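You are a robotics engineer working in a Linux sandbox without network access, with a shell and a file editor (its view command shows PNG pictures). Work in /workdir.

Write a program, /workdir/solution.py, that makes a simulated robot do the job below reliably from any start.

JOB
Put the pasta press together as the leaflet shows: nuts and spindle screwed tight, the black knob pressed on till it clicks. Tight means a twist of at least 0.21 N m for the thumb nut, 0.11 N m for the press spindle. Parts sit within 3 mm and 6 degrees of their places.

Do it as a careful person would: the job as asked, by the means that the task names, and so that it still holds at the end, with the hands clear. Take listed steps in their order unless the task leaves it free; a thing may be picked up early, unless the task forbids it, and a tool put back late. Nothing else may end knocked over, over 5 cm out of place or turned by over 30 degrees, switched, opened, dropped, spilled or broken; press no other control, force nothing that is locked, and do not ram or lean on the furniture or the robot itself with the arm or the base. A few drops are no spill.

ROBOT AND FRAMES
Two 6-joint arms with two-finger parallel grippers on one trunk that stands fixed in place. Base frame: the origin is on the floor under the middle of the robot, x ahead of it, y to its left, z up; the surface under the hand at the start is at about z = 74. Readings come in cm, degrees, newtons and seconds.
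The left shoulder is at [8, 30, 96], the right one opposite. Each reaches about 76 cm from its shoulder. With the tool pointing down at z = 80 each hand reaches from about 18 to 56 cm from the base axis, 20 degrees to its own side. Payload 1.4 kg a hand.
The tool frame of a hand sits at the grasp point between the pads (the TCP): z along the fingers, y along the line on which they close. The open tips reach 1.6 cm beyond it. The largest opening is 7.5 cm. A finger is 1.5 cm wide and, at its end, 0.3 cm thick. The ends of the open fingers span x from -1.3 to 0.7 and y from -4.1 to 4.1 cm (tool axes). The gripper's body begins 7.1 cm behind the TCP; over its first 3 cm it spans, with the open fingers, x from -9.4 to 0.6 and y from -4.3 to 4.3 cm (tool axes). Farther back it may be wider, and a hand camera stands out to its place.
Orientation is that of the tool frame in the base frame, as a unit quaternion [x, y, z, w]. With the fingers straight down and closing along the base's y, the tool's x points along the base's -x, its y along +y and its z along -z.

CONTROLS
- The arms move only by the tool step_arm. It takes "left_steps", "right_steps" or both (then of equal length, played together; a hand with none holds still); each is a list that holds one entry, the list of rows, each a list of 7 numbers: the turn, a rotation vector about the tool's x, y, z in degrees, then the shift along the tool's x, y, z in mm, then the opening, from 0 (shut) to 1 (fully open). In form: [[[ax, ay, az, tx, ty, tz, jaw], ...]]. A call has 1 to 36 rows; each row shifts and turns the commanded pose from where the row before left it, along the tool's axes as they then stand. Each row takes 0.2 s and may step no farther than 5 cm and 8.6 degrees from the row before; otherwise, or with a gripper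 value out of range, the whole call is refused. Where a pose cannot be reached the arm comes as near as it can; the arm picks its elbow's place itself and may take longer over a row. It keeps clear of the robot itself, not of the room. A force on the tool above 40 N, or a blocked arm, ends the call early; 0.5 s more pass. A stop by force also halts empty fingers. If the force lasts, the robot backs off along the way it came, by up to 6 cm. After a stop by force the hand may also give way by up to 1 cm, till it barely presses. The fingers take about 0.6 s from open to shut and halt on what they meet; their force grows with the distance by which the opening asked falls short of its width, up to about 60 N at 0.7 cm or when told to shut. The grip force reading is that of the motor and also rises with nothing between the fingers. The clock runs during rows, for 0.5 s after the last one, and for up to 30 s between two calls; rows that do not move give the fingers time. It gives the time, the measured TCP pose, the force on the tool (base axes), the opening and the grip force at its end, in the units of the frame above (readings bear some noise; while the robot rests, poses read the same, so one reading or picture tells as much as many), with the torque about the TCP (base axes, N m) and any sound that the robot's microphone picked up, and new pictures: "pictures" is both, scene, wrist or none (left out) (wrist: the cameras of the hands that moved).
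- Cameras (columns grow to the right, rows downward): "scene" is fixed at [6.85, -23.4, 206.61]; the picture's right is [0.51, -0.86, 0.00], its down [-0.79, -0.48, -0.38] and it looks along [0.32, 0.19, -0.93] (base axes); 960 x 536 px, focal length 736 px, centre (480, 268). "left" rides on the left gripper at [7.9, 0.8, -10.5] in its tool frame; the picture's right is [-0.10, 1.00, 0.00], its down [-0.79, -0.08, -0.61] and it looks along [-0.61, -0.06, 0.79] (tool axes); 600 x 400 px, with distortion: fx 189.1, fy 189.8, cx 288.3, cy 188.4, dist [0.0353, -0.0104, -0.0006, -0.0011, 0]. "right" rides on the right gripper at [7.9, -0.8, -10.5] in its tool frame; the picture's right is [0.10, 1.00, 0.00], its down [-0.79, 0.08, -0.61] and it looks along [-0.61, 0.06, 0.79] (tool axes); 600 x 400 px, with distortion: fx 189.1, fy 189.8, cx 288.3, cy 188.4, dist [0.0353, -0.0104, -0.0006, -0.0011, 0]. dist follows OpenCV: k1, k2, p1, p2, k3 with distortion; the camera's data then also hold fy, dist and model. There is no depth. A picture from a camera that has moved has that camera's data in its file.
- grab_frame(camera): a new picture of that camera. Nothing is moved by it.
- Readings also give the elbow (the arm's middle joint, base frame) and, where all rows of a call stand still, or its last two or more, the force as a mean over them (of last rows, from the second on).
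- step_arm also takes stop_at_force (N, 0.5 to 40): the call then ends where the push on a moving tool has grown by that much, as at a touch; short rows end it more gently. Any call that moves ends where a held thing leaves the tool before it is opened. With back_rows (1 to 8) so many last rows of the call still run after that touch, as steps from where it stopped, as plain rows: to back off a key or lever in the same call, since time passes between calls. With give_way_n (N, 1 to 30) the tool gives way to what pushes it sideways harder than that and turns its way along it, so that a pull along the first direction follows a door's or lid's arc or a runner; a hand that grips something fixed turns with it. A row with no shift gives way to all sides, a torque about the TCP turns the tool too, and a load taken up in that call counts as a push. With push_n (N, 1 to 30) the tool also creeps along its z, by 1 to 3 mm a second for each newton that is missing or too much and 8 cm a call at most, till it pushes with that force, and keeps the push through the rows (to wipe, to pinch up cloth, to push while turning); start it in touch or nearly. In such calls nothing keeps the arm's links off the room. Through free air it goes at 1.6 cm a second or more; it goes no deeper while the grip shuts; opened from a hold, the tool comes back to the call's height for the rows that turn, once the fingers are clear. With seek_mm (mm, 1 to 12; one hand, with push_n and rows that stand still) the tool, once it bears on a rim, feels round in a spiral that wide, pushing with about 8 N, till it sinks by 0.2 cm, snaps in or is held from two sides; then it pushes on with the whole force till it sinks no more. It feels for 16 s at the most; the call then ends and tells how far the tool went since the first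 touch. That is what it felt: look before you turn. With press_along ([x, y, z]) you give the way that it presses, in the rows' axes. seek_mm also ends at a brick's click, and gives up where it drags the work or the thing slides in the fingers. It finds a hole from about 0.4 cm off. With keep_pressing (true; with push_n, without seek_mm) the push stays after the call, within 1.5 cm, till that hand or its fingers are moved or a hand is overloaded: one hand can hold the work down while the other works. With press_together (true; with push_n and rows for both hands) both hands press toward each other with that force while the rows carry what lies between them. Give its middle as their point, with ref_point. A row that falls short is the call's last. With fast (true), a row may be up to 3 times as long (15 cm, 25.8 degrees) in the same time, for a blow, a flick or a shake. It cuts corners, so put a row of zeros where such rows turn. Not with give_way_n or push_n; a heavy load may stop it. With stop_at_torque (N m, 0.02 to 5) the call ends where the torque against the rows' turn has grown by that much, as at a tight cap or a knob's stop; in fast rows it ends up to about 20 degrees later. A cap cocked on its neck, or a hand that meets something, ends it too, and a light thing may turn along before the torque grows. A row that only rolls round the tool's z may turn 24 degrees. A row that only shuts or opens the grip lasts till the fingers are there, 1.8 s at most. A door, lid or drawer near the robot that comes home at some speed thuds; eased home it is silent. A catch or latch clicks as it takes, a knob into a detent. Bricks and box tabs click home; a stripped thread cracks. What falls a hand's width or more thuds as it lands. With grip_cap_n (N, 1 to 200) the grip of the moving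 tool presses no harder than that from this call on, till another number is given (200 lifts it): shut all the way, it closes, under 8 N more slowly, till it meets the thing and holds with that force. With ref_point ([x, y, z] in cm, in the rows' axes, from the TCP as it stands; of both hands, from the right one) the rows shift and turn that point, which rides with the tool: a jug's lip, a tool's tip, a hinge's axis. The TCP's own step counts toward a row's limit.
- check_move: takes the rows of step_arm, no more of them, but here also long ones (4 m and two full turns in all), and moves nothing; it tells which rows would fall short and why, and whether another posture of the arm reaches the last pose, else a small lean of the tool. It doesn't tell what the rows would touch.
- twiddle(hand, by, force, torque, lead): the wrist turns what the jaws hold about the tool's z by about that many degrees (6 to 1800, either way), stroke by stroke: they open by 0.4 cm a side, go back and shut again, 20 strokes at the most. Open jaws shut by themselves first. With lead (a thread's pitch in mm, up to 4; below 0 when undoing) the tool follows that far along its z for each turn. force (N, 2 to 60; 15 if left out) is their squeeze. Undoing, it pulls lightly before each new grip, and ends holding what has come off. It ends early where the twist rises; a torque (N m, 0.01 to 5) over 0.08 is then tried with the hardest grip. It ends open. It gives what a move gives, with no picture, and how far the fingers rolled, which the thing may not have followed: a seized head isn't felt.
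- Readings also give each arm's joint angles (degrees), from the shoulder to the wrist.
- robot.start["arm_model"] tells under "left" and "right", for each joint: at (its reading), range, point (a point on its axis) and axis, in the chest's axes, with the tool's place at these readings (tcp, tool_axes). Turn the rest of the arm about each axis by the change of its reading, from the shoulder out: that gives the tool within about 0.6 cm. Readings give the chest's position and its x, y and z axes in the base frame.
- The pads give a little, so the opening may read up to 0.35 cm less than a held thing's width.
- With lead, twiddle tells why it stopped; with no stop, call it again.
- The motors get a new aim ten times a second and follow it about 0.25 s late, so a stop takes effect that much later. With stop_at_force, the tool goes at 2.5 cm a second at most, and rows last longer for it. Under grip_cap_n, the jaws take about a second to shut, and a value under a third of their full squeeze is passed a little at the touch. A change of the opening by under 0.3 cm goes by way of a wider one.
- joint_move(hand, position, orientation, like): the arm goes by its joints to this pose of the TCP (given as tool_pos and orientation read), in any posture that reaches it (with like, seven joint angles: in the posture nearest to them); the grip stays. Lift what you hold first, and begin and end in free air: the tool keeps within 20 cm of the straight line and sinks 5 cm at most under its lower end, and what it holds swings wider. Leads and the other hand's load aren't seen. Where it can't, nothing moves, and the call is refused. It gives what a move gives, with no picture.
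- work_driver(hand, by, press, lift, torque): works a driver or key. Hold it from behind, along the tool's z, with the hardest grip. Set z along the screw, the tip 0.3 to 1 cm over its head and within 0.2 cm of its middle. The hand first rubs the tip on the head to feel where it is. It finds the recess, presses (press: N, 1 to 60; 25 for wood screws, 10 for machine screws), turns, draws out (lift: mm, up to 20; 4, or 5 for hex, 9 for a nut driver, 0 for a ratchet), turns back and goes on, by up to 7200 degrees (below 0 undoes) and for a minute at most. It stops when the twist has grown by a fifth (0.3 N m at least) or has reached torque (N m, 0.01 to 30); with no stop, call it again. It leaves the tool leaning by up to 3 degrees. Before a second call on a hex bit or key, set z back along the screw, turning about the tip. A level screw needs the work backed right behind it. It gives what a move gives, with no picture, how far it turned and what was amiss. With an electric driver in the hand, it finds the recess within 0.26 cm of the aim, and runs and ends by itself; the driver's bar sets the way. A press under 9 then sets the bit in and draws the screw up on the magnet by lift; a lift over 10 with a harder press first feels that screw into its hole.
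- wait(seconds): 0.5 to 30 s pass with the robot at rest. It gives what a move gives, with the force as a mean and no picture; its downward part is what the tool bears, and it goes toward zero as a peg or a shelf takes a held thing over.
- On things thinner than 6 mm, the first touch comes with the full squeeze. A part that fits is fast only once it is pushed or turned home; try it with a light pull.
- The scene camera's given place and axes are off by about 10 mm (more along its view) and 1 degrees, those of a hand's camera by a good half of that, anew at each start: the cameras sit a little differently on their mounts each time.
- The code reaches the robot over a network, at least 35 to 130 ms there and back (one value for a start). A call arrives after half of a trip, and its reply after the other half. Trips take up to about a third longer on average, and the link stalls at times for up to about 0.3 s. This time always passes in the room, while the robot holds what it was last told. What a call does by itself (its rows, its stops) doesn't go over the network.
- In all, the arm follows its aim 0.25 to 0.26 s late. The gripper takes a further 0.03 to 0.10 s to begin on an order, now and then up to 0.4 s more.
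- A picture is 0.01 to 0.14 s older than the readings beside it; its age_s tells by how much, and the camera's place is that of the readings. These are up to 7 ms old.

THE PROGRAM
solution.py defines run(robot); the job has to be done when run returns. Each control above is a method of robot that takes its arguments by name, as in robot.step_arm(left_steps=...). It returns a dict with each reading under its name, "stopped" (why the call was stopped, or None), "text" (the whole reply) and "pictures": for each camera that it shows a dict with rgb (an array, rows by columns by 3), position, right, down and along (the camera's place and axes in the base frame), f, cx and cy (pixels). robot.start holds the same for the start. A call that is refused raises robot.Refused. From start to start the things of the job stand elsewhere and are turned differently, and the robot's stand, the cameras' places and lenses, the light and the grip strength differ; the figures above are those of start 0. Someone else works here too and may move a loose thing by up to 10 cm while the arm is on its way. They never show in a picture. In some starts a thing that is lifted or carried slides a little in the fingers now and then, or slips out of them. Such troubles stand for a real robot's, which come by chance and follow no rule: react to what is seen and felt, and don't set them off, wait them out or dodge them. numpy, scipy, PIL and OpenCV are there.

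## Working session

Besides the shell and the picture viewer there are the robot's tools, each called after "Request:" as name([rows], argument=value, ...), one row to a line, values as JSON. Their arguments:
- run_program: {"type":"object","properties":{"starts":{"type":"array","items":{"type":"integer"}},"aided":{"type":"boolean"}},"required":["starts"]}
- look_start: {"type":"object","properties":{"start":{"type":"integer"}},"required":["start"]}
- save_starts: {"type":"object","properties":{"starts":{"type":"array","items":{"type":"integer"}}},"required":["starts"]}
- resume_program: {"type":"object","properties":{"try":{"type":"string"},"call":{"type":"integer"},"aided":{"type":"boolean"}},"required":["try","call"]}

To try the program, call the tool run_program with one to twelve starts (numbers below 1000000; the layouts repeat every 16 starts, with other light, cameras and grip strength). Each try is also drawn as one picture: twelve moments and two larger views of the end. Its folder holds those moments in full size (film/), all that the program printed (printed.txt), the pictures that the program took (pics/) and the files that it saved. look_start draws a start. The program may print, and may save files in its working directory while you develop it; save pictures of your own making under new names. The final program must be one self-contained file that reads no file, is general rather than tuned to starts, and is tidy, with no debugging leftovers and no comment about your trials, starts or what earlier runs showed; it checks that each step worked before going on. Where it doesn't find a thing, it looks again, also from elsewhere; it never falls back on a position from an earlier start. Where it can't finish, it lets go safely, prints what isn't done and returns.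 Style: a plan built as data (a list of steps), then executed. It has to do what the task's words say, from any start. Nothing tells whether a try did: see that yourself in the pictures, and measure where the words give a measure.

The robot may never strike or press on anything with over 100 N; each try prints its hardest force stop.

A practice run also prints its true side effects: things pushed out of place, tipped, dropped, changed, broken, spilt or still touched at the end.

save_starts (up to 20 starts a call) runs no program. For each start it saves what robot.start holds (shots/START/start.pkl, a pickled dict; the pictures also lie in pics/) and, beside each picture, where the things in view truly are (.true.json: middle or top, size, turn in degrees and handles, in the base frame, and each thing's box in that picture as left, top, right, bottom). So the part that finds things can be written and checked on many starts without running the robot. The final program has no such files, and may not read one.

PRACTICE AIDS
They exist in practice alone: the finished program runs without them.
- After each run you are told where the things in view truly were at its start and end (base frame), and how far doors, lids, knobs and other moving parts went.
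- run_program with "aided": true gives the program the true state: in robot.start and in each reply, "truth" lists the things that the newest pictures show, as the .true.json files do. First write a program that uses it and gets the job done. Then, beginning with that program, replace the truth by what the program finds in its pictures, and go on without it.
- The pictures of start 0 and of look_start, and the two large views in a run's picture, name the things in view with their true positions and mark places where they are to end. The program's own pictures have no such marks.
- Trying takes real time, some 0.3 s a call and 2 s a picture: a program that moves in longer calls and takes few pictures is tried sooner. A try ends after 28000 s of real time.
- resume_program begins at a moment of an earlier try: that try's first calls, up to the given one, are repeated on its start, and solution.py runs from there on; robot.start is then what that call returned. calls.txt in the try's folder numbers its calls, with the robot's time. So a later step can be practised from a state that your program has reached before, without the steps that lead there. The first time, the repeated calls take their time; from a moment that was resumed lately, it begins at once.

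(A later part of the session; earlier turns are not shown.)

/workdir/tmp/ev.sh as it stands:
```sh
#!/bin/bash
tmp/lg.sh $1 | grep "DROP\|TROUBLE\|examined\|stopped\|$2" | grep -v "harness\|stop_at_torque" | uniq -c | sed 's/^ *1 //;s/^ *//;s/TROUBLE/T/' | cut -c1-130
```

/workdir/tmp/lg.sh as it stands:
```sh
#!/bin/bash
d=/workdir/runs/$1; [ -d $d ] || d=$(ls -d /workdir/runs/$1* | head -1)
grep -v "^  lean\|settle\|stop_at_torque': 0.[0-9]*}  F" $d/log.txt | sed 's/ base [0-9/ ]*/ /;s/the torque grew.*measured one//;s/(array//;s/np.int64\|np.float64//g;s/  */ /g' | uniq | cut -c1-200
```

Request:
run_program(starts=[76,77,78,79,80,81,82,83,84,85,86,87])

```text
start 76: the program ran to its end; ended at 1823 s after 773 calls; force stops 0; side effects: none; picture: runs/040_start76/film.png
truly, at the start (base frame, cm): pasta die middle [48.4, 9.1, 75.0], turned -66.0 degrees; press barrel middle [64.7, 15.6, 78.2], turned -129.0 degrees; press piston middle [42.7, 18.5, 76.1], turned -99.0 degrees; press yoke middle [43.6, -23.4, 75.1], turned -73.0 degrees; hand wheel middle [57.8, -28.4, 75.1], turned -98.0 degrees; thumb nut middle [56.1, 9.1, 74.8], turned -87.0 degrees; thumb nut middle [55.4, -18.7, 74.8], turned -74.0 degrees; press spindle middle [48.5, -38.0, 80.3], turned -90.0 degrees; spindle knob middle [57.5, 14.9, 75.0], turned -64.0 degrees
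truly, at the end (base frame, cm): press barrel middle [50.1, -5.0, 83.9], turned -114.0 degrees; press yoke middle [50.1, -5.0, 89.3], turned -90.0 degrees; hand wheel middle [50.0, -5.0, 94.2], turned -51.0 degrees; thumb nut middle [50.0, 0.2, 90.8], turned -149.0 degrees; thumb nut middle [50.0, -10.2, 90.8], turned -113.0 degrees; press spindle middle [50.1, -5.0, 90.9], turned -50.0 degrees; spindle knob middle [50.1, -5.0, 96.5], turned -99.0 degrees
Trouble in the step 'press the knob on': the knob is not seen where it was.
The pasta press is put together.

start 77: the program ran to its end; ended at 1889 s after 821 calls; force stops 0; side effects: none; picture: runs/040_start77/film.png
truly, at the start (base frame, cm): pasta die middle [47.1, 15.0, 75.0], turned -90.0 degrees; press barrel middle [48.6, 33.0, 78.2], turned -77.0 degrees; press piston middle [38.8, 11.6, 76.1], turned -80.0 degrees; press yoke middle [33.5, -15.4, 75.1], turned -106.0 degrees; hand wheel middle [44.7, -18.9, 75.1], turned -101.0 degrees; thumb nut middle [58.8, 11.0, 74.8], turned -66.0 degrees; thumb nut middle [53.7, -14.7, 74.8], turned -92.0 degrees; press spindle middle [48.5, -33.0, 80.3], turned -90.0 degrees; spindle knob middle [65.7, 20.5, 75.0], turned -100.0 degrees
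truly, at the end (base frame, cm): press barrel middle [50.1, 0.0, 83.9], turned -83.0 degrees; press yoke middle [50.0, -0.1, 89.3], turned -90.0 degrees; hand wheel middle [50.0, 0.0, 94.2], turned -50.0 degrees; thumb nut middle [50.0, 5.2, 90.8], turned -95.0 degrees; thumb nut middle [50.0, -5.2, 90.8], turned -139.0 degrees; press spindle middle [50.0, -0.1, 90.9], turned -50.0 degrees; spindle knob middle [50.0, -0.1, 96.5], turned -114.0 degrees
The pasta press is put together.

start 78: the program ran to its end; ended at 1809 s after 778 calls; force stops 0; side effects: none; picture: runs/040_start78/film.png
truly, at the start (base frame, cm): pasta die middle [34.8, -0.8, 75.0], turned -70.0 degrees; press barrel middle [58.6, 27.7, 78.2], turned -62.0 degrees; press piston middle [42.0, 19.1, 76.1], turned -56.0 degrees; press yoke middle [39.9, -27.5, 75.1], turned -127.0 degrees; hand wheel middle [63.6, -17.0, 75.1], turned -57.0 degrees; thumb nut middle [44.6, 12.1, 74.8], turned -86.0 degrees; thumb nut middle [51.6, -23.6, 74.8], turned -108.0 degrees; spindle knob middle [53.3, 12.4, 75.0], turned -109.0 degrees
truly, at the end (base frame, cm): press barrel middle [50.1, -5.0, 83.9], turned -57.0 degrees; press yoke middle [50.0, -5.1, 89.3], turned -90.0 degrees; hand wheel middle [50.0, -5.0, 94.2], turned -46.0 degrees; thumb nut middle [50.0, 0.2, 90.8], turned -131.0 degrees; thumb nut middle [50.0, -10.2, 90.8], turned -141.0 degrees; press spindle middle [50.0, -5.1, 90.9], turned -45.0 degrees; spindle knob middle [50.0, -5.1, 96.5], turned -117.0 degrees
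The pasta press is put together.

start 79: the program ran to its end; ended at 1927 s after 815 calls; force stops 0; side effects: none; picture: runs/040_start79/film.png
truly, at the start (base frame, cm): pasta die middle [39.0, 11.7, 75.0], turned -116.0 degrees; press barrel middle [45.5, 29.5, 78.2], turned -79.0 degrees; press piston middle [47.2, 10.7, 76.1], turned -84.0 degrees; press yoke middle [41.6, -17.3, 75.1], turned -78.0 degrees; hand wheel middle [54.5, -28.5, 75.1], turned -92.0 degrees; thumb nut middle [54.6, 11.4, 74.8], turned -98.0 degrees; thumb nut middle [54.2, -19.7, 74.8], turned -70.0 degrees; spindle knob middle [52.4, 16.8, 75.0], turned -70.0 degrees; leaflet middle [78.6, -14.9, 87.3], turned -70.0 degrees
truly, at the end (base frame, cm): press barrel middle [49.9, -5.0, 83.9], turned -136.0 degrees; press piston middle [50.0, -5.0, 83.1], turned -59.0 degrees; press yoke middle [50.0, -5.1, 89.3], turned -90.0 degrees; hand wheel middle [49.9, -5.0, 94.2], turned -51.0 degrees; thumb nut middle [50.0, 0.2, 90.8], turned -162.0 degrees; thumb nut middle [50.0, -10.2, 90.8], turned -76.0 degrees; press spindle middle [50.0, -5.1, 90.9], turned -50.0 degrees; spindle knob middle [50.0, -5.1, 96.5], turned -104.0 degrees
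Trouble in the step 'stand the barrel over the die': the barrel slipped out of the fingers.
Trouble in the step 'set the left nut on its post': the nut is not seen where it was.
The pasta press is put together.

start 80: the program ran to its end; ended at 1824 s after 802 calls; force stops 0; side effects: none; picture: runs/040_start80/film.png
truly, at the start (base frame, cm): pasta die middle [46.3, 8.3, 75.0], turned -73.0 degrees; press barrel middle [49.3, 30.2, 78.2], turned -82.0 degrees; press piston middle [48.1, 21.6, 76.1], turned -118.0 degrees; press yoke middle [35.6, -16.2, 75.1], turned -106.0 degrees; hand wheel middle [62.2, -25.4, 75.1], turned -97.0 degrees; thumb nut middle [59.5, -0.5, 74.8], turned -76.0 degrees; thumb nut middle [51.2, -18.8, 74.8], turned -97.0 degrees; press spindle middle [48.5, -38.0, 80.3], turned -90.0 degrees; spindle knob middle [51.8, 15.3, 75.0], turned -99.0 degrees; leaflet middle [74.7, 5.3, 87.3], turned -95.0 degrees
truly, at the end (base frame, cm): press barrel middle [50.0, -4.9, 83.9], turned -83.0 degrees; press yoke middle [50.0, -5.1, 89.3], turned -90.0 degrees; hand wheel middle [49.9, -5.1, 94.2], turned -48.0 degrees; thumb nut middle [50.0, 0.2, 90.8], turned -92.0 degrees; thumb nut middle [50.0, -10.2, 90.8], turned -126.0 degrees; press spindle middle [50.0, -5.1, 90.9], turned -47.0 degrees; spindle knob middle [50.0, -5.1, 96.5], turned -128.0 degrees
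Trouble in the step 'set the left nut on its post': the fingers do not get down to the left nut.
The pasta press is put together.

start 81: the program ran to its end; ended at 1773 s after 779 calls; force stops 0; side effects: none; picture: runs/040_start81/film.png
truly, at the start (base frame, cm): pasta die middle [34.7, -0.3, 75.0], turned -82.0 degrees; press barrel middle [39.7, 27.7, 78.2], turned -124.0 degrees; press piston middle [48.6, 21.4, 76.1], turned -98.0 degrees; press yoke middle [35.7, -13.5, 75.1], turned -71.0 degrees; hand wheel middle [43.4, -27.5, 75.1], turned -89.0 degrees; thumb nut middle [41.1, 8.5, 74.8], turned -125.0 degrees; thumb nut middle [51.6, -19.6, 74.8], turned -77.0 degrees; spindle knob middle [47.6, 7.3, 75.0], turned -81.0 degrees; leaflet middle [73.9, -0.5, 87.3], turned -86.0 degrees
truly, at the end (base frame, cm): press barrel middle [50.1, -5.0, 83.9], turned -165.0 degrees; press yoke middle [50.0, -5.0, 89.3], turned -90.0 degrees; hand wheel middle [50.0, -5.0, 94.2], turned -33.0 degrees; thumb nut middle [50.0, 0.2, 90.8], turned -156.0 degrees; thumb nut middle [50.0, -10.2, 90.8], turned -115.0 degrees; press spindle middle [50.0, -5.0, 90.9], turned -41.0 degrees; spindle knob middle [50.0, -5.0, 96.5], turned -99.0 degrees
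Trouble in the step 'put the wheel on the spindle': the wheel slipped out of the fingers.
The pasta press is put together.

start 82: the program ran to its end; ended at 1831 s after 786 calls; force stops 0; side effects: none; picture: runs/040_start82/film.png
truly, at the start (base frame, cm): pasta die middle [33.2, 1.4, 75.0], turned -78.0 degrees; press barrel middle [39.7, 27.3, 78.2], turned -90.0 degrees; press piston middle [47.0, 21.2, 76.1], turned -108.0 degrees; press yoke middle [40.5, -18.4, 75.1], turned -72.0 degrees; hand wheel middle [63.5, -19.1, 75.1], turned -102.0 degrees; thumb nut middle [61.3, 6.2, 74.8], turned -121.0 degrees; thumb nut middle [50.5, -23.2, 74.8], turned -83.0 degrees; spindle knob middle [43.3, 10.2, 75.0], turned -113.0 degrees
truly, at the end (base frame, cm): press barrel middle [50.1, -5.1, 83.9], turned -140.0 degrees; press yoke middle [50.0, -5.1, 89.3], turned -90.0 degrees; hand wheel middle [50.0, -5.0, 94.2], turned -105.0 degrees; thumb nut middle [50.0, 0.2, 90.8], turned -164.0 degrees; thumb nut middle [50.0, -10.2, 90.8], turned -117.0 degrees; press spindle middle [50.0, -5.1, 90.9], turned -45.0 degrees; spindle knob middle [50.0, -5.1, 96.5], turned -111.0 degrees
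The pasta press is put together.

start 83: the program ran to its end; ended at 1809 s after 780 calls; force stops 0; side effects: none; picture: runs/040_start83/film.png
truly, at the start (base frame, cm): pasta die middle [44.1, 11.9, 75.0], turned -81.0 degrees; press barrel middle [62.6, 23.3, 78.2], turned -127.0 degrees; press piston middle [35.8, 13.3, 76.1], turned -86.0 degrees; press yoke middle [41.7, -23.8, 75.1], turned -119.0 degrees; hand wheel middle [53.6, -27.6, 75.1], turned -81.0 degrees; thumb nut middle [58.2, 10.8, 74.8], turned -76.0 degrees; thumb nut middle [50.3, -18.9, 74.8], turned -97.0 degrees; spindle knob middle [45.4, 19.6, 75.0], turned -88.0 degrees; leaflet middle [75.6, -14.9, 87.3], turned -100.0 degrees
truly, at the end (base frame, cm): press barrel middle [50.0, -5.0, 83.9], turned -123.0 degrees; press piston middle [50.0, -5.0, 83.1], turned -57.0 degrees; press yoke middle [50.0, -5.0, 89.3], turned -90.0 degrees; hand wheel middle [50.0, -5.0, 94.2], turned -51.0 degrees; thumb nut middle [50.0, 0.2, 90.8], turned -115.0 degrees; thumb nut middle [50.0, -10.2, 90.8], turned -94.0 degrees; press spindle middle [50.0, -5.0, 90.9], turned -51.0 degrees; spindle knob middle [50.0, -5.0, 96.5], turned -121.0 degrees
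Trouble in the step 'set the right nut on its post': the wheel is not seen where it was.
The pasta press is put together.

start 84: the program ran to its end; ended at 2153 s after 910 calls; force stops 0; side effects: none; picture: runs/040_start84/film.png
truly, at the start (base frame, cm): pasta die middle [39.3, 7.0, 75.0], turned -73.0 degrees; press barrel middle [47.0, 30.2, 78.2], turned -125.0 degrees; press piston middle [45.6, 18.3, 76.1], turned -124.0 degrees; press yoke middle [43.6, -22.4, 75.1], turned -58.0 degrees; hand wheel middle [63.6, -21.4, 75.1], turned -110.0 degrees; thumb nut middle [48.7, 8.2, 74.8], turned -81.0 degrees; thumb nut middle [53.0, -23.9, 74.8], turned -101.0 degrees; press spindle middle [48.5, -38.0, 80.3], turned -90.0 degrees; spindle knob middle [53.6, 7.1, 75.0], turned -79.0 degrees; leaflet middle [75.4, 9.0, 87.3], turned -92.0 degrees
truly, at the end (base frame, cm): press barrel middle [50.1, -5.0, 83.9], turned -129.0 degrees; press yoke middle [50.1, -5.1, 89.3], turned 90.0 degrees; hand wheel middle [50.1, -5.0, 94.2], turned -95.0 degrees; thumb nut middle [50.0, 0.2, 90.8], turned -109.0 degrees; thumb nut middle [50.0, -10.2, 90.8], turned -134.0 degrees; press spindle middle [50.1, -5.1, 90.9], turned 26.0 degrees; spindle knob middle [50.1, -5.1, 96.5], turned -71.0 degrees
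Trouble in the step 'set the spindle in the yoke': the spindle slipped out of the fingers.
Trouble in the step 'set the spindle in the yoke': the fingers missed the spindle.
Trouble in the step 'set the spindle in the yoke': the fingers missed the spindle.
Trouble in the step 'set the spindle in the yoke': the spindle is not seen where it was.
Trouble in the step 'set the spindle in the yoke': the spindle is not seen where it was.
The pasta press is put together.

start 85: the program ran to its end; ended at 1753 s after 764 calls; force stops 0; side effects: none; picture: runs/040_start85/film.png
truly, at the start (base frame, cm): pasta die middle [45.5, 8.4, 75.0], turned -99.0 degrees; press barrel middle [58.1, 26.1, 78.2], turned -92.0 degrees; press piston middle [48.3, 19.0, 76.1], turned -100.0 degrees; press yoke middle [37.1, -16.2, 75.1], turned -87.0 degrees; hand wheel middle [58.1, -29.9, 75.1], turned -92.0 degrees; thumb nut middle [53.9, 10.8, 74.8], turned -85.0 degrees; thumb nut middle [47.0, -20.7, 74.8], turned -72.0 degrees; press spindle middle [48.5, -38.0, 80.3], turned -90.0 degrees; spindle knob middle [59.6, 17.7, 75.0], turned -94.0 degrees; leaflet middle [76.9, -10.2, 87.3], turned -85.0 degrees
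truly, at the end (base frame, cm): press barrel middle [50.0, -5.1, 83.9], turned -87.0 degrees; press yoke middle [50.0, -5.1, 89.3], turned -90.0 degrees; hand wheel middle [50.0, -5.1, 94.2], turned -46.0 degrees; thumb nut middle [50.0, 0.2, 90.8], turned -135.0 degrees; thumb nut middle [50.0, -10.2, 90.8], turned -114.0 degrees; press spindle middle [50.0, -5.1, 90.9], turned -46.0 degrees; spindle knob middle [50.0, -5.1, 96.5], turned -129.0 degrees
The pasta press is put together.

start 86: the program ran to its end; ended at 1831 s after 782 calls; force stops 0; side effects: none; picture: runs/040_start86/film.png
truly, at the start (base frame, cm): pasta die middle [47.7, 11.2, 75.0], turned -74.0 degrees; press barrel middle [65.9, 13.6, 78.2], turned -73.0 degrees; press piston middle [37.0, 14.6, 76.1], turned -72.0 degrees; press yoke middle [38.7, -14.6, 75.1], turned -92.0 degrees; hand wheel middle [57.8, -28.8, 75.1], turned -85.0 degrees; thumb nut middle [61.4, 6.5, 74.8], turned -83.0 degrees; thumb nut middle [52.7, -18.3, 74.8], turned -60.0 degrees; press spindle middle [48.5, -38.0, 80.3], turned -90.0 degrees; spindle knob middle [47.4, 18.0, 75.0], turned -89.0 degrees; leaflet middle [80.6, -14.5, 87.3], turned -71.0 degrees
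truly, at the end (base frame, cm): press barrel middle [50.0, -5.0, 83.9], turned -58.0 degrees; press yoke middle [49.9, -5.0, 89.3], turned -90.0 degrees; hand wheel middle [50.0, -5.0, 94.2], turned -45.0 degrees; thumb nut middle [50.0, 0.2, 90.8], turned -119.0 degrees; thumb nut middle [50.0, -10.2, 90.8], turned -96.0 degrees; press spindle middle [49.9, -5.0, 90.9], turned -45.0 degrees; spindle knob middle [49.9, -5.0, 96.5], turned -94.0 degrees
The pasta press is put together.

start 87: the program ran to its end; ended at 2301 s after 793 calls; force stops 0; side effects: none; picture: runs/040_start87/film.png
truly, at the start (base frame, cm): pasta die middle [34.6, -1.2, 75.0], turned -113.0 degrees; press barrel middle [54.8, 25.9, 78.2], turned -54.0 degrees; press piston middle [41.1, 13.3, 76.1], turned -75.0 degrees; press yoke middle [39.9, -18.8, 75.1], turned -69.0 degrees; hand wheel middle [64.2, -26.5, 75.1], turned -101.0 degrees; thumb nut middle [51.3, 11.3, 74.8], turned -114.0 degrees; thumb nut middle [51.1, -22.6, 74.8], turned -54.0 degrees; spindle knob middle [56.6, 14.6, 75.0], turned -86.0 degrees; leaflet middle [76.0, 5.7, 87.3], turned -73.0 degrees
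truly, at the end (base frame, cm): press barrel middle [50.0, -5.1, 83.9], turned -45.0 degrees; press piston middle [50.0, -5.0, 83.1], turned -43.0 degrees; press yoke middle [50.0, -5.0, 88.9], turned 89.0 degrees; hand wheel middle [64.2, -26.5, 75.1], turned -101.0 degrees; thumb nut middle [50.0, 0.2, 90.8], turned -149.0 degrees; thumb nut middle [50.0, -10.2, 90.8], turned -96.0 degrees; press spindle middle [49.9, -5.1, 90.7], turned -133.0 degrees; spindle knob middle [56.6, 14.6, 75.0], turned -86.0 degrees
Trouble in the step 'slide the yoke over the posts': the yoke slipped out of the fingers.
Trouble in the step 'set the spindle in the yoke': the spindle does not rest in its place.
Trouble in the step 'set the spindle in the yoke': the right hand was stopped on its way: stopped in row 20 (right hand): the held thing left the tool; the commanded pose is now the measured one.
Trouble in the step 'set the spindle in the yoke': the fingers missed the spindle.
Trouble in the step 'set the spindle in the yoke': the spindle is nowhere in sight.
Trouble in the step 'set the spindle in the yoke': no hand has room to take the spindle.
Trouble in the step 'set the spindle in the yoke': the spindle is nowhere in sight.
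Trouble in the step 'set the spindle in the yoke': no hand has room to take the spindle.
Trouble in the step 'set the spindle in the yoke': the spindle is not seen where it was.
Trouble in the step 'set the spindle in the yoke': the right hand was stopped on its way: stopped in row 7 (right hand): the held thing left the tool; the commanded pose is now the measured one.
Trouble in the step 'set the spindle in the yoke': the spindle is not seen where it was.
Not done: set the spindle in the yoke; tighten the spindle; put the wheel on the spindle; press the knob on; take the hands away.
```

```bash
cd /workdir; cp solution.py old/solution_040.py; cat src/c_models.py src/e_world.py; ls runs/040_start87 runs/040_start87/pics | head -30; grep -n -i "left the tool\|heard" runs/040_start87/calls.txt | head
```

```text
from b_shapes import *  # build:drop

POST_Y, POST_TOP, SEAT_FLOOR, SEAT_RIM, STAND_FLOOR = 5.2, 17.65, 4.95, 5.65, 0.8
SHAPES = {
    "base": [Hull([(x * (5.39 - cut), y * (8.9 - cut), z) for x in (-1, 1) for y in (-1, 1)
                   for cut, z in ((0.09, 0), (0, 0.09), (0, 1.21), (0.09, 1.3))], GREEN),
             box((-3.39, 3.39), (-6.77, 6.77), (3.82, SEAT_FLOOR), GREEN),
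             Lathe([(3.2, SEAT_FLOOR), (3.2, SEAT_RIM), (2.4, SEAT_RIM), (2.4, SEAT_FLOOR)], GREEN)]
            + [solid for y in (-POST_Y, POST_Y) for solid in
               (rod(1.0, 1.3, 3.82, GREEN, (0, y)), rod(0.39, SEAT_FLOOR, POST_TOP, POST, (0, y)))],
    "die": [Lathe([(0, 0), (2.15, 0), (2.3, 0.15), (2.3, 1.82), (2.15, 1.97), (0, 1.97)], BRASS)],
    "barrel": [Lathe([(2.35, 0), (2.79, 0), (2.79, 8.45), (2.35, 8.45), (2.35, 0)], [STEEL, STEEL, RIM, BORE])],
    "piston": [Lathe([(0, 0), (2.28, 0), (2.28, 1.5), (1.1, 1.5), (1.1, 4.17), (0, 4.17)], WHITE)],
    "yoke": [box((-1.8, 1.8), (-6.9, 6.9), (0, 1.8), RED),
             Lathe([(1.5, 1.8), (1.5, 2.15), (0.86, 2.15), (0, 2.15)], [BRASS, BRASS, HOLLOW])]
            + [Lathe([(0.45, 1.805), (0, 1.805)], HOLLOW, (0, y)) for y in (-POST_Y, POST_Y)],
    "nut": [Lathe([(0, 0), (0.9, 0), (0.9, 0.34), (1.48, 0.34), (1.48, 1.6), (0.42, 1.6), (0, 1.6)], [BRASS] * 5 + [HOLLOW])],
    "spindle": [Lathe([(0, 0), (0.62, 0), (0.77, 0.15), (0.77, 5.0), (1.4, 5.0), (1.4, 7.55), (0.76, 7.55), (0.76, 9.7),
                       (0.4, 9.9), (0.4, 10.95), (0, 10.95)], STEEL)],
    "stand": [box((-2.98, 2.98), (-2.98, 2.98), (0, 3.55), BLOCK)],
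    "wheel": [Lathe([(3.85, 0), (4.53, 0), (4.68, 0.15), (4.68, 0.78), (4.53, 0.93), (3.85, 0.93), (3.7, 0.78),
                     (3.7, 0.15), (3.85, 0)], RED),
              Lathe([(0, 0), (1.39, 0), (1.39, 2.29), (0.7, 2.29), (0, 2.29)], [RED, RED, RED, HOLLOW])]
             + [box((-3.8, 3.8), (-0.33, 0.33), (0.15, 0.78), RED, a) for a in (0, 60, 120)],
    "knob": [Lathe([(0, 0), (1.09, 0), (1.09, 1.62), (0.69, 2.07), (0, 2.07)], BLACK)],
    "leaflet": [Hull([(x, y, z) for x, z in ((0, 0), (9.2, 26.5), (18.4, 0)) for y in (-21, 21)], PAPER)],
    "leaflet's foot": [Hull([(0.35 * z + x, y, z) for x in (0, 0.2) for y in (-21, 21) for z in (0, 7)], WHITE)],
}
PAINT = {"base": GREEN, "die": BRASS, "barrel": STEEL, "piston": WHITE, "yoke": RED, "nut": BRASS,
         "spindle": STEEL, "stand": BLOCK, "wheel": RED, "knob": BLACK, "leaflet's foot": WHITE}
WEIGHT = {"die": 2.1, "barrel": 3.7, "piston": 0.4, "yoke": 2.3, "nut": 0.7, "spindle": 2.0, "wheel": 1.2, "knob": 0.1}
# How far the axis of a fallen part may be tilted where it comes to rest, by itself or propped against something.
FALLEN_TILTS = {"die": [90], "barrel": [90], "piston": [90, 114], "spindle": [90], "nut": [90, 180], "knob": [90, 180]}
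PROPPED_TILTS = [25, 50, 70, 110, 130, 155]
TURN_PERIOD = {"base": 180, "yoke": 180, "stand": 90, "wheel": 60}

PINCH = np.array([-0.3, 0.0, 0.9])
# A finger in three levels, tip first: tool z, x of its two edges, thickness.
FINGER_LEVELS = [(1.32, 0.32, -0.85, 0.27), (-1.45, 0.32, -3.25, 0.76), (-4.27, 0.32, -6.3, 1.92)]


def finger(side):
    rings = [[(x, side * y, z) for x in (near, far) for y in (0, thick)] for z, near, far, thick in FINGER_LEVELS]
    return [Hull(rings[0] + rings[1], BLACK), Hull(rings[1] + rings[2], BLACK),
            Hull([(x, side * y, z) for z, xs in ((-4.27, (0.5, -6.5)), (-6.2, (0.8, -9.2)), (-7.6, (0.8, -9.4)))
                  for x in xs for y in (-0.1, 2.3)], HIDDEN)]


JAW_LEVELS = [(1.6, 0.7, -1.3, 0.35), (-0.8, 0.7, -2.9, 0.75), (-2.7, 0.7, -5.0, 1.55), (-3.9, 0.7, -6.4, 1.7),
              (-5.2, 0.7, -9.4, 2.55), (-7.6, 0.7, -9.4, 2.6)]
FINGERS = {side: finger(side) for side in (-1, 1)}
PALM = [box((-9.6, 0.8), (-4.4, 4.4), (-10.1, -6.0), HIDDEN), box((-13.0, -0.9), (-3.9, 3.9), (-21.0, -10.1), HIDDEN)]
BOOM = [Hull([(x, y, z) for x, z in ((-1, -12.2), (-1, -10.8), (9, -9.7), (11, -12), (9, -14)) for y in (-2.3, 2.3)], HIDDEN)]
MARK = {"base": (0, 0, 3.5), "die": (0, 0, 1), "barrel": (0, 0, 8.4), "piston": (0, 0, 1.5), "yoke": (0, 3.2, 1), "nut": (0, 0, 0.8),
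        "spindle": (0, 0, 7), "stand": (0, 0, 2), "wheel": (0, 0, 0.8), "knob": (0, 0, 1), "leaflet's foot": (1, 0, 3)}


def skin(solids, step=0.8):
    """Points spread over the edges and round faces of some solids."""
    points = []
    for solid in solids:
        if isinstance(solid, Hull):
            points += [solid.corners] + [along(*solid.corners[line], step)[0] for line in solid.lines]
            continue
        for a, b, _ in solid.faces():
            for r, z in np.linspace(a, b, 2 + int(np.linalg.norm(b - a) / step)):
                angle = np.linspace(0, 2 * np.pi, 6 + int(5 * r / step), endpoint=False)
                points.append(solid.at + np.c_[r * np.cos(angle), r * np.sin(angle), z + 0 * angle])
    return np.unique(np.vstack(points).round(3), axis=0)


SKIN = {kind: skin(solids) for kind, solids in SHAPES.items()}
MIDDLE = {kind: points.max(0) * UP / 2 for kind, points in SKIN.items()}


def resting(kind, towards, tilt):
    """The pose of a part that touches the table, its middle over the origin and its axis tilted towards an azimuth."""
    R = turn("z", towards) @ turn("y", tilt)
    return frame(R, [*-R[:2] @ MIDDLE[kind], -(SKIN[kind] @ R[2]).min()])
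from d_picture import *  # build:drop


def variances(degrees, cm):
    return np.r_[np.radians(np.broadcast_to(degrees, 3)), np.broadcast_to(cm, 3)] ** 2


class Link:
    """A frame whose pose on its parent is known only as well as the world's covariance says."""

    def __init__(self, world, parent=None, variance=np.zeros(6)):
        self.world, self.parent, self.local = world, parent, np.eye(4)
        self.slot = slice(len(world.cov), len(world.cov) + len(variance))
        world.cov = np.pad(world.cov, (0, len(variance)))
        world.cov[self.slot, self.slot] = np.diag(variance)
        world.links.append(self)

    @property
    def pose(self):
        return self.local if self.parent is None else self.parent.pose @ self.local

    def own_jacobian(self):
        return adjoint(self.pose)

    def jacobian(self):
        J = np.zeros((6, len(self.world.cov))) if self.parent is None else self.parent.jacobian()
        J[:, self.slot] = self.own_jacobian()
        return J

    def nudge(self, change, undo=False):
        self.local = self.local @ (inv(twist(change)) if undo else twist(change))

    def loosen(self, degrees, cm, keep=1.0, about=np.eye(4)):
        cov = self.world.cov
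        cov[self.slot] *= keep
        cov[:, self.slot] *= keep
        cov[self.slot, self.slot] += adjoint(about) * variances(degrees, cm) @ adjoint(about).T

    def put(self, pose, degrees, cm, parent=None):
        self.parent, self.local = parent, pose if parent is None else inv(parent.pose) @ pose
        self.loosen(degrees, cm, keep=0.0)


class Thing(Link):
    """A part of the press, its base or the spindle's stand."""

    def __init__(self, world, name):
        super().__init__(world)
        self.kind = name.split()[-1]
        self.solids = SHAPES[self.kind]
        self.known = self.handled = self.mounted = False
        self.missed_at = []

    def loosen_on_table(self, degrees, cm):
        """Where a thing rests, it slides sideways and turns about the upright."""
        self.loosen((0, 0, degrees), (cm, cm, 0), about=frame(self.pose[:3, :3].T, MARK[self.kind] * UP))

    def put_on_table(self, pose):
        self.put(pose, 0, 0)
        self.loosen_on_table(5, 0.4)

    def loosen_in_hand(self, degrees, cm):
        """Between the pads a part slides along them and swivels about their line, and does little else."""
        self.loosen(degrees * np.array([0.3, 1, 0.3]), cm * np.array([1, 0.3, 1]), about=inv(self.local) @ frame(p=PINCH))


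class Arm(Link):
    """An arm with the errors of its readings: joint offsets, and a tilt and shift of the shoulder."""

    def __init__(self, world, hand):
        super().__init__(world, world.trunk, np.r_[np.radians([2.2] * 6 + [0.8] * 2), [1.2] * 3] ** 2)
        self.hand, self.errors, self.tied = hand, np.zeros(11), False
        self.tool = Link(world, self, variances(0.3, 0.15))
        self.camera = Link(world, self.tool, variances(0.5, 0.35))
        self.read, self.joints, self.opening = np.eye(4), None, 0.0

    def shoulder(self):
        root = frame(p=arm_root(self.hand))
        return root @ twist(np.insert(self.errors[6:], 2, 0.0)) @ inv(root)

    def nudge(self, change, undo=False):
        self.errors = self.errors + (-change if undo else change)
        true, self.points, self.axes = forward(self.hand, self.joints + np.degrees(self.errors[:6]))
        self.local = self.shoulder() @ true @ inv(forward(self.hand, self.joints)[0]) @ self.read

    def own_jacobian(self):
        joints = np.c_[self.axes, np.cross(self.points, self.axes)].T
        root = np.delete(adjoint(frame(p=arm_root(self.hand))), 2, axis=1)
        return adjoint(self.parent.pose @ self.shoulder()) @ np.c_[joints, root]

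    def follow(self, read, joints, opening):
        """Take over a new reading. What was learnt of the joints' play fades as they move."""
        travel = np.inf if self.joints is None else np.abs(joints - self.joints).sum()
        self.read, self.joints, self.opening = read, joints, opening
        self.nudge(0.0)
        keep = np.exp(-travel / 60.0) * (0.85 if travel > 0.25 else 0.995)
        self.tool.local = twist(untwist(self.tool.local) * np.exp(-travel / 60.0))
        self.tool.loosen(0.3 * np.sqrt(1 - keep ** 2), 0.15 * np.sqrt(1 - keep ** 2), keep)

    def joints_for(self, pose):
        """The joint readings at which the tool truly has this pose, or None if it is too far."""
        q = inverse(self.hand, inv(self.parent.pose @ self.shoulder()) @ pose @ inv(self.tool.local))
        return None if q is None else q - np.degrees(self.errors[:6])

    def joints_now(self):
        q = self.joints_for(self.tool.pose)
        return q if q is not None and np.abs(q - self.joints).max() < 5 else self.joints

    def pose_at(self, joints):
        return self.parent.pose @ self.shoulder() @ forward(self.hand, joints + np.degrees(self.errors[:6]))[0] @ self.tool.local

    def root(self):
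        return apply(self.parent.pose, arm_root(self.hand))

    def bearing(self, point):
        return azimuth(point - self.root())

    def gap_to_trunk(self, pose):
        return apply(inv(self.parent.pose) @ pose, [WRIST_IN_TOOL, self.camera.local[:3, 3]])[:, 0].min() - 20.3

    def limbs(self, pose):
        """Points along the middle of the forearm and of the wrist's housings, with the tool at this pose."""
        joints = self.joints_for(pose)
        _, points, axes = forward(self.hand, self.joints if joints is None else joints)
        elbow, wrist, centre = points[2:5]
        nose = -6.5 * SIDE[self.hand] * axes[4]
        return apply(self.parent.pose, [*np.linspace(elbow, wrist, 7)[2:], centre, centre + nose, (centre + wrist) / 2 + nose])

    def fingers(self):
        return [(FINGERS[side], self.tool.pose @ frame(p=(0, side * self.opening / 2, 0))) for side in (-1, 1)]


class View:
    """A hand's picture, the reading that goes with it, and what fitting it to the world gave."""

    def __init__(self, arm, data):
        self.arm, self.picture = arm, Picture(data)
        self.reading = (arm.read, arm.joints, arm.opening)
        self.camera, self.support = arm.camera.pose, {}

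    def in_sight(self, thing):
        return self.support.get(thing, (0, 0))[1] >= 30


def agreement(thing, *supports):
    """The share of a thing's outline that some views bear out; little of it in sight counts against it."""
    good, seen = np.sum([support.get(thing, (0, 0)) for support in supports], axis=0)
    return good / max(seen, 18)


class World:
    """Where everything is, in the frame of the press's base, kept by a Kalman filter on outlines."""

    def __init__(self, names):
        self.cov, self.links = np.zeros((0, 0)), []
        self.trunk = Link(self)
        self.trunk.local = frame(p=-TABLE_Z * UP)
        self.arms = {hand: Arm(self, hand) for hand in SIDE}
        self.things = {name: Thing(self, name) for name in names}
        self.random = np.random.default_rng(0)

    def known(self):
        return [thing for thing in self.things.values() if thing.known]

    def loose(self):
        return [thing for thing in self.things.values() if thing.kind in WEIGHT and not thing.mounted and thing.parent is None]

    def held(self, hand):
        return [thing for thing in self.known() if thing.parent is self.arms[hand].tool]

    def gap(self, thing, pose):
        """How far a part at this pose keeps from the other things, below zero where it reaches into one."""
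        points = apply(pose, SKIN[thing.kind])
        return min(solid.distance(apply(inv(other.pose), points)).min()
                   for other in self.known() if other is not thing for solid in other.solids)

    def nudge(self, change, undo=False):
        for link in self.links:
            link.nudge(change[link.slot], undo)

    def scene(self, arm):
        """The bodies before a hand's camera, and the links of those whose outlines are fitted."""
        other = self.arms[OTHER[arm.hand]]
        bodies = [(thing.solids, thing.pose) for thing in self.known()] + arm.fingers() + other.fingers()
        bodies += [(PALM, arm.tool.pose), (PALM + BOOM, other.tool.pose)]
        return bodies, self.known() + [arm.tool] * 2 + [other.tool] * 2 * len(self.held(other.hand))

    def settle(self, view, change, ignored):
        """Pull the outlines onto the picture from a first guess; the world is left as it was."""
        camera, picture, size = view.arm.camera, view.picture, len(self.cov)
        widest = 8.0
        while True:
            self.nudge(change)
            bodies, links = self.scene(view.arm)
            outline = Outline(picture, camera.pose, bodies, range(len(links)))
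            relative = [adjoint(inv(camera.pose)) @ (link.jacobian() - camera.jacobian()) for link in links]
            self.nudge(change, undo=True)
            groups = [(links[i], relative[i], outline.body == i) for i in np.unique(outline.body)]
            lever = outline.leverage(picture)
            A = np.zeros((len(lever), size))
            for _, J, own in groups:
                A[own] = lever[own] @ J
            coarse = np.maximum(1.0, 15.0 / np.linalg.norm(outline.seen, axis=1))
            spread = np.minimum(np.sqrt((A @ self.cov * A).sum(1) + 0.6 * coarse ** 2), widest * coarse)
            offset, quality = outline.match(picture, spread)
            trust = (quality > 0.1) * np.minimum(quality / 0.5, 1) * np.where(outline.clear, 1.0, 0.4)
            bias = np.c_[0.15 * outline.normal, np.full(len(lever), 0.25)] * coarse[:, None]
            wanted, error = offset + A @ change, offset
            for scale in (1.0, 0.6, 0.45):
                H, g = np.zeros((size, size)), np.zeros(size)
                weight = trust / (1 + (error / (scale * spread)) ** 2) / (0.3 * spread ** 2 + 0.1)
                for link, J, own in groups:
                    if link not in ignored and np.mean(trust[own] > 0) > 0.3:
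                        L, B, w = np.c_[lever[own], wanted[own]], bias[own], weight[own]
                        M = L.T * w @ L - L.T * w @ B @ np.linalg.solve(B.T * w @ B + np.eye(3), B.T * w @ L)
                        H += J.T @ M[:6, :6] @ J
                        g += J.T @ M[:6, 6]
                cov = np.linalg.solve(np.eye(size) + self.cov @ H, self.cov)
                change = cov @ g
                error = wanted - A @ change
            if widest <= 0.8:
                break
            widest = (spread / coarse).max()
            widest = max(0.8, widest * (0.85 if np.abs((error - offset) / coarse).max() > 0.5 * widest else 0.5))
        agrees = (quality > 0.1) & (np.abs(error) < coarse)
        support = {link: (0, 0) for link in links}
        for link, _, own in groups:
            support[link] = (support[link][0] + agrees[own].sum(), support[link][1] + own.sum())
        return change, (cov + cov.T) / 2, support

    def fit(self, view, guess=None, tries=1, need=None, least=0.55):
        """Learn from a view, unless it fails to show the needed thing. What it does not bear out has no say."""
        guess = np.zeros(len(self.cov)) if guess is None else guess
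        starts = [guess] + [self.random.multivariate_normal(guess, 0.3 * self.cov, check_valid="ignore") for _ in range(tries - 1)]
        results = [self.settle(view, start, ()) for start in starts]
        change, cov, support = max(results, key=lambda result: sum(good for good, _ in result[2].values()))
        doubted = [link for link, (good, seen) in support.items() if 0 < good < 0.4 * seen]
        if doubted:
            change, cov, support = self.settle(view, change, doubted)
        view.support = support
        if need is not None and agreement(need, support) < least:
            return False
        self.nudge(change)
        self.cov, view.camera = cov, view.arm.camera.pose
        return True

    def guess(self, view, thing, seen):
        """The likeliest change that puts a thing about where it was seen, in the camera's frame."""
        camera = view.arm.camera
        J = adjoint(inv(thing.pose)) @ (thing.jacobian() - camera.jacobian())
        miss = untwist(inv(thing.pose) @ camera.pose @ seen)
        return self.cov @ J.T @ np.linalg.solve(J @ self.cov @ J.T + np.diag(variances(4.0, 0.4)), miss)

    def recall(self, view):
        """Set an arm to the reading at which a view was taken."""
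        view.arm.follow(*view.reading)
        view.camera = view.arm.camera.pose
runs/040_start87:
calls.txt
film
film.png
pics
printed.txt
solution.py

runs/040_start87/pics:
000_left.json
000_left.png
000_right.json
000_right.png
000_scene.json
000_scene.png
003_left.json
003_left.png
003_right.json
003_right.png
007_left.json
007_left.png
007_right.json
007_right.png
011_left.json
011_left.png
011_right.json
011_right.png
016_left.json
016_left.png
019_left.json
```

View /workdir/runs/040_start87/film.png

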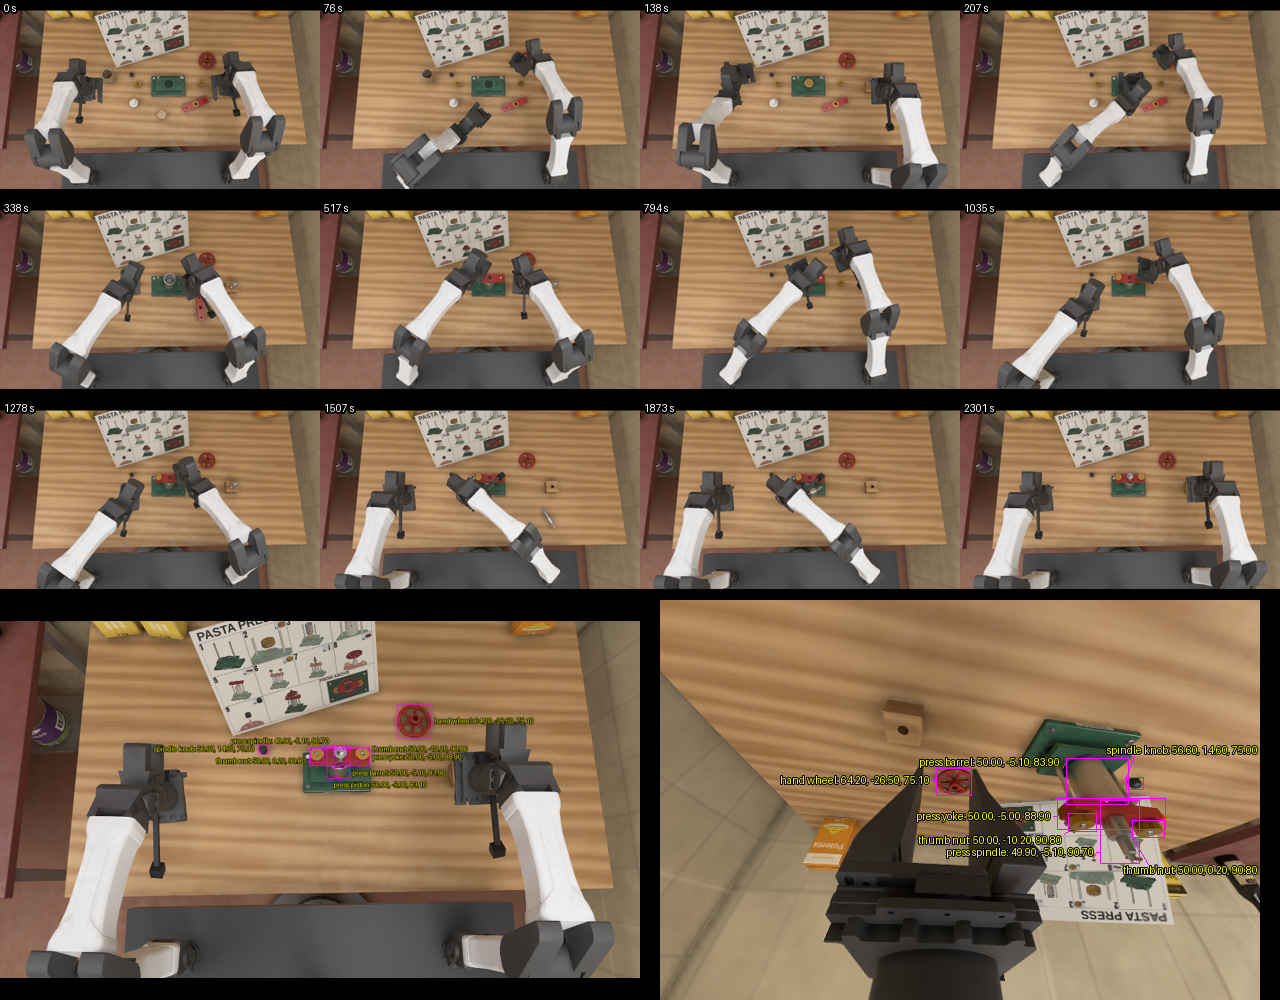

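```bash
cd /workdir; for s in 2 3 8 9 12 15; do echo == $s; tmp/ev.sh 039_start$s "find.*True" | grep -v "^ *find.* \[0. 0. 1.\] (0.[5-9].*XX" | tail -n +10 | cut -c1-150; done
```

```text
== 2
DROP yoke [-4.41 -5.6 22.46]
find yoke True [-21.06 -11.28 0. ] [0. 0. 1.] (0.51, [], ((109), (152)))
DROP spindle [ -0.93 -18.61 19.73]
find spindle True [ -4.4 -23.61 1.4 ] [ 0.98 -0.21 0. ] (0.6, [0.48, 0.41], ((26), (44)))
examined True [ -4.48 -24.14 1.4 ] [ 0.99 -0.16 0. ] ((88), (134))
T the nut is not seen where it was
find nut True [ 1.85 -17.1 0. ] [0. 0. 1.] (0.6, [], ((38), (38)))
DROP wheel [ 2.45 -1.72 23.54]
find wheel True [18.09 20.71 0. ] [-0. -0. 1.] (0.45, [], ((84), (132)))
T the wheel is not seen where it was
find wheel True [18.19 20.33 -0. ] [-0. -0. 1.] (0.3, [], ((68), (117)))
T the wheel is not seen where it was
find wheel True [18.04 20.75 -0. ] [-0. -0. 1.] (0.27, [], ((82), (123)))
T the wheel is not seen where it was
find wheel True [18.21 20.71 -0. ] [0. 0. 1.] (0.2, [], ((78), (125)))
T the wheel is not seen where it was
find wheel True [18.19 20.67 -0. ] [ 0. -0. 1.] (0.14, [], ((79), (123)))
T the wheel is not seen where it was
find wheel True [18.19 20.69 0. ] [-0. 0. 1.] (0.1, [], ((82), (126)))
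T the wheel is not seen where it was
== 3
DROP yoke [ -5.66 -13.06 21.49]
6 T the yoke is nowhere in sight
== 8
DROP barrel [-0.57 16.61 9.55]
find barrel True [10.73 11.58 2.79] [-0.87 0.49 -0. ] (0.55, [0.55], ((94), (128)))
examined True [ 3.72 15.6 2.62] [ 0.77 -0.54 0.34] ((75), (126))
T the barrel is not seen where it was
find barrel True [10.72 11.61 2.79] [-0.88 0.48 -0. ] (0.55, [0.4, 0.4], ((83), (119)))
examined True [ 9.21 10.95 7.57] [-0.56 0.52 -0.64] ((87), (132))
T the barrel is not seen where it was
find barrel True [10.72 11.56 2.79] [-0.88 0.48 0. ] (0.55, [0.4, 0.35], ((76), (117)))
examined True [10.23 11.1 5.51] [-0.78 0.53 -0.34] ((77), (120))
T the left hand has no place to look from
== 9
DROP piston [-1.83 15.1 16.82]
find piston True [-1.9 15.19 0. ] [0. 0. 1.] (0.76, [0.59, 0.41], ((47), (50)))
examined True [-1.94 15.26 0. ] [0. 0. 1.] ((73), (85))
DROP yoke [-1.55 -3.76 19.4 ]
6 T the yoke is nowhere in sight
== 12
T the die does not rest in its place
DROP yoke [-0.15 -6.9 19.93]
find yoke True [ -3.39 -22.43 0. ] [-0. -0. 1.] (0.48, [], ((122), (131)))
#185 {} heard: thud|stopped in row 16 (right hand): the held thing left the tool; the commanded pose is now the measured one F [3.
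T the spindle slipped out of the fingers
find spindle True [18.94 -1.83 1.4 ] [0.02 1. 0. ] (0.37, [0.36, 0.35], ((15), (20)))
T the right hand has no place to look from
T no hand has room to take the spindle
find spindle True [16.57 -2.51 1.4 ] [0.14 0.99 0. ] (0.38, [0.37, 0.37], ((21), (31)))
T the right hand has no place to look from
T no hand has room to take the spindle
find spindle True [20.27 -6.36 1.4 ] [-0.08 -1. 0. ] (0.36, [0.36, 0.36], ((35), (53)))
examined True [ 16.12 -15.59 1.4 ] [0.7 0.71 0. ] ((64), (115))
T the spindle is not seen where it was
find spindle True [16.65 -1.75 1.4 ] [ 0.11 0.99 -0. ] (0.36, [0.36, 0.36], ((17), (21)))
T the right hand has no place to look from
== 15
DROP yoke [-0.06 -1.61 20.25]
find yoke True [8.43 0.14 0. ] [ 0. -0. 1.] (0.44, [0.33], ((44), (54)))
2 T no hand has room to take the yoke
T the right hand does not reach
T no hand has room to take the yoke
2 T the right hand does not reach
```

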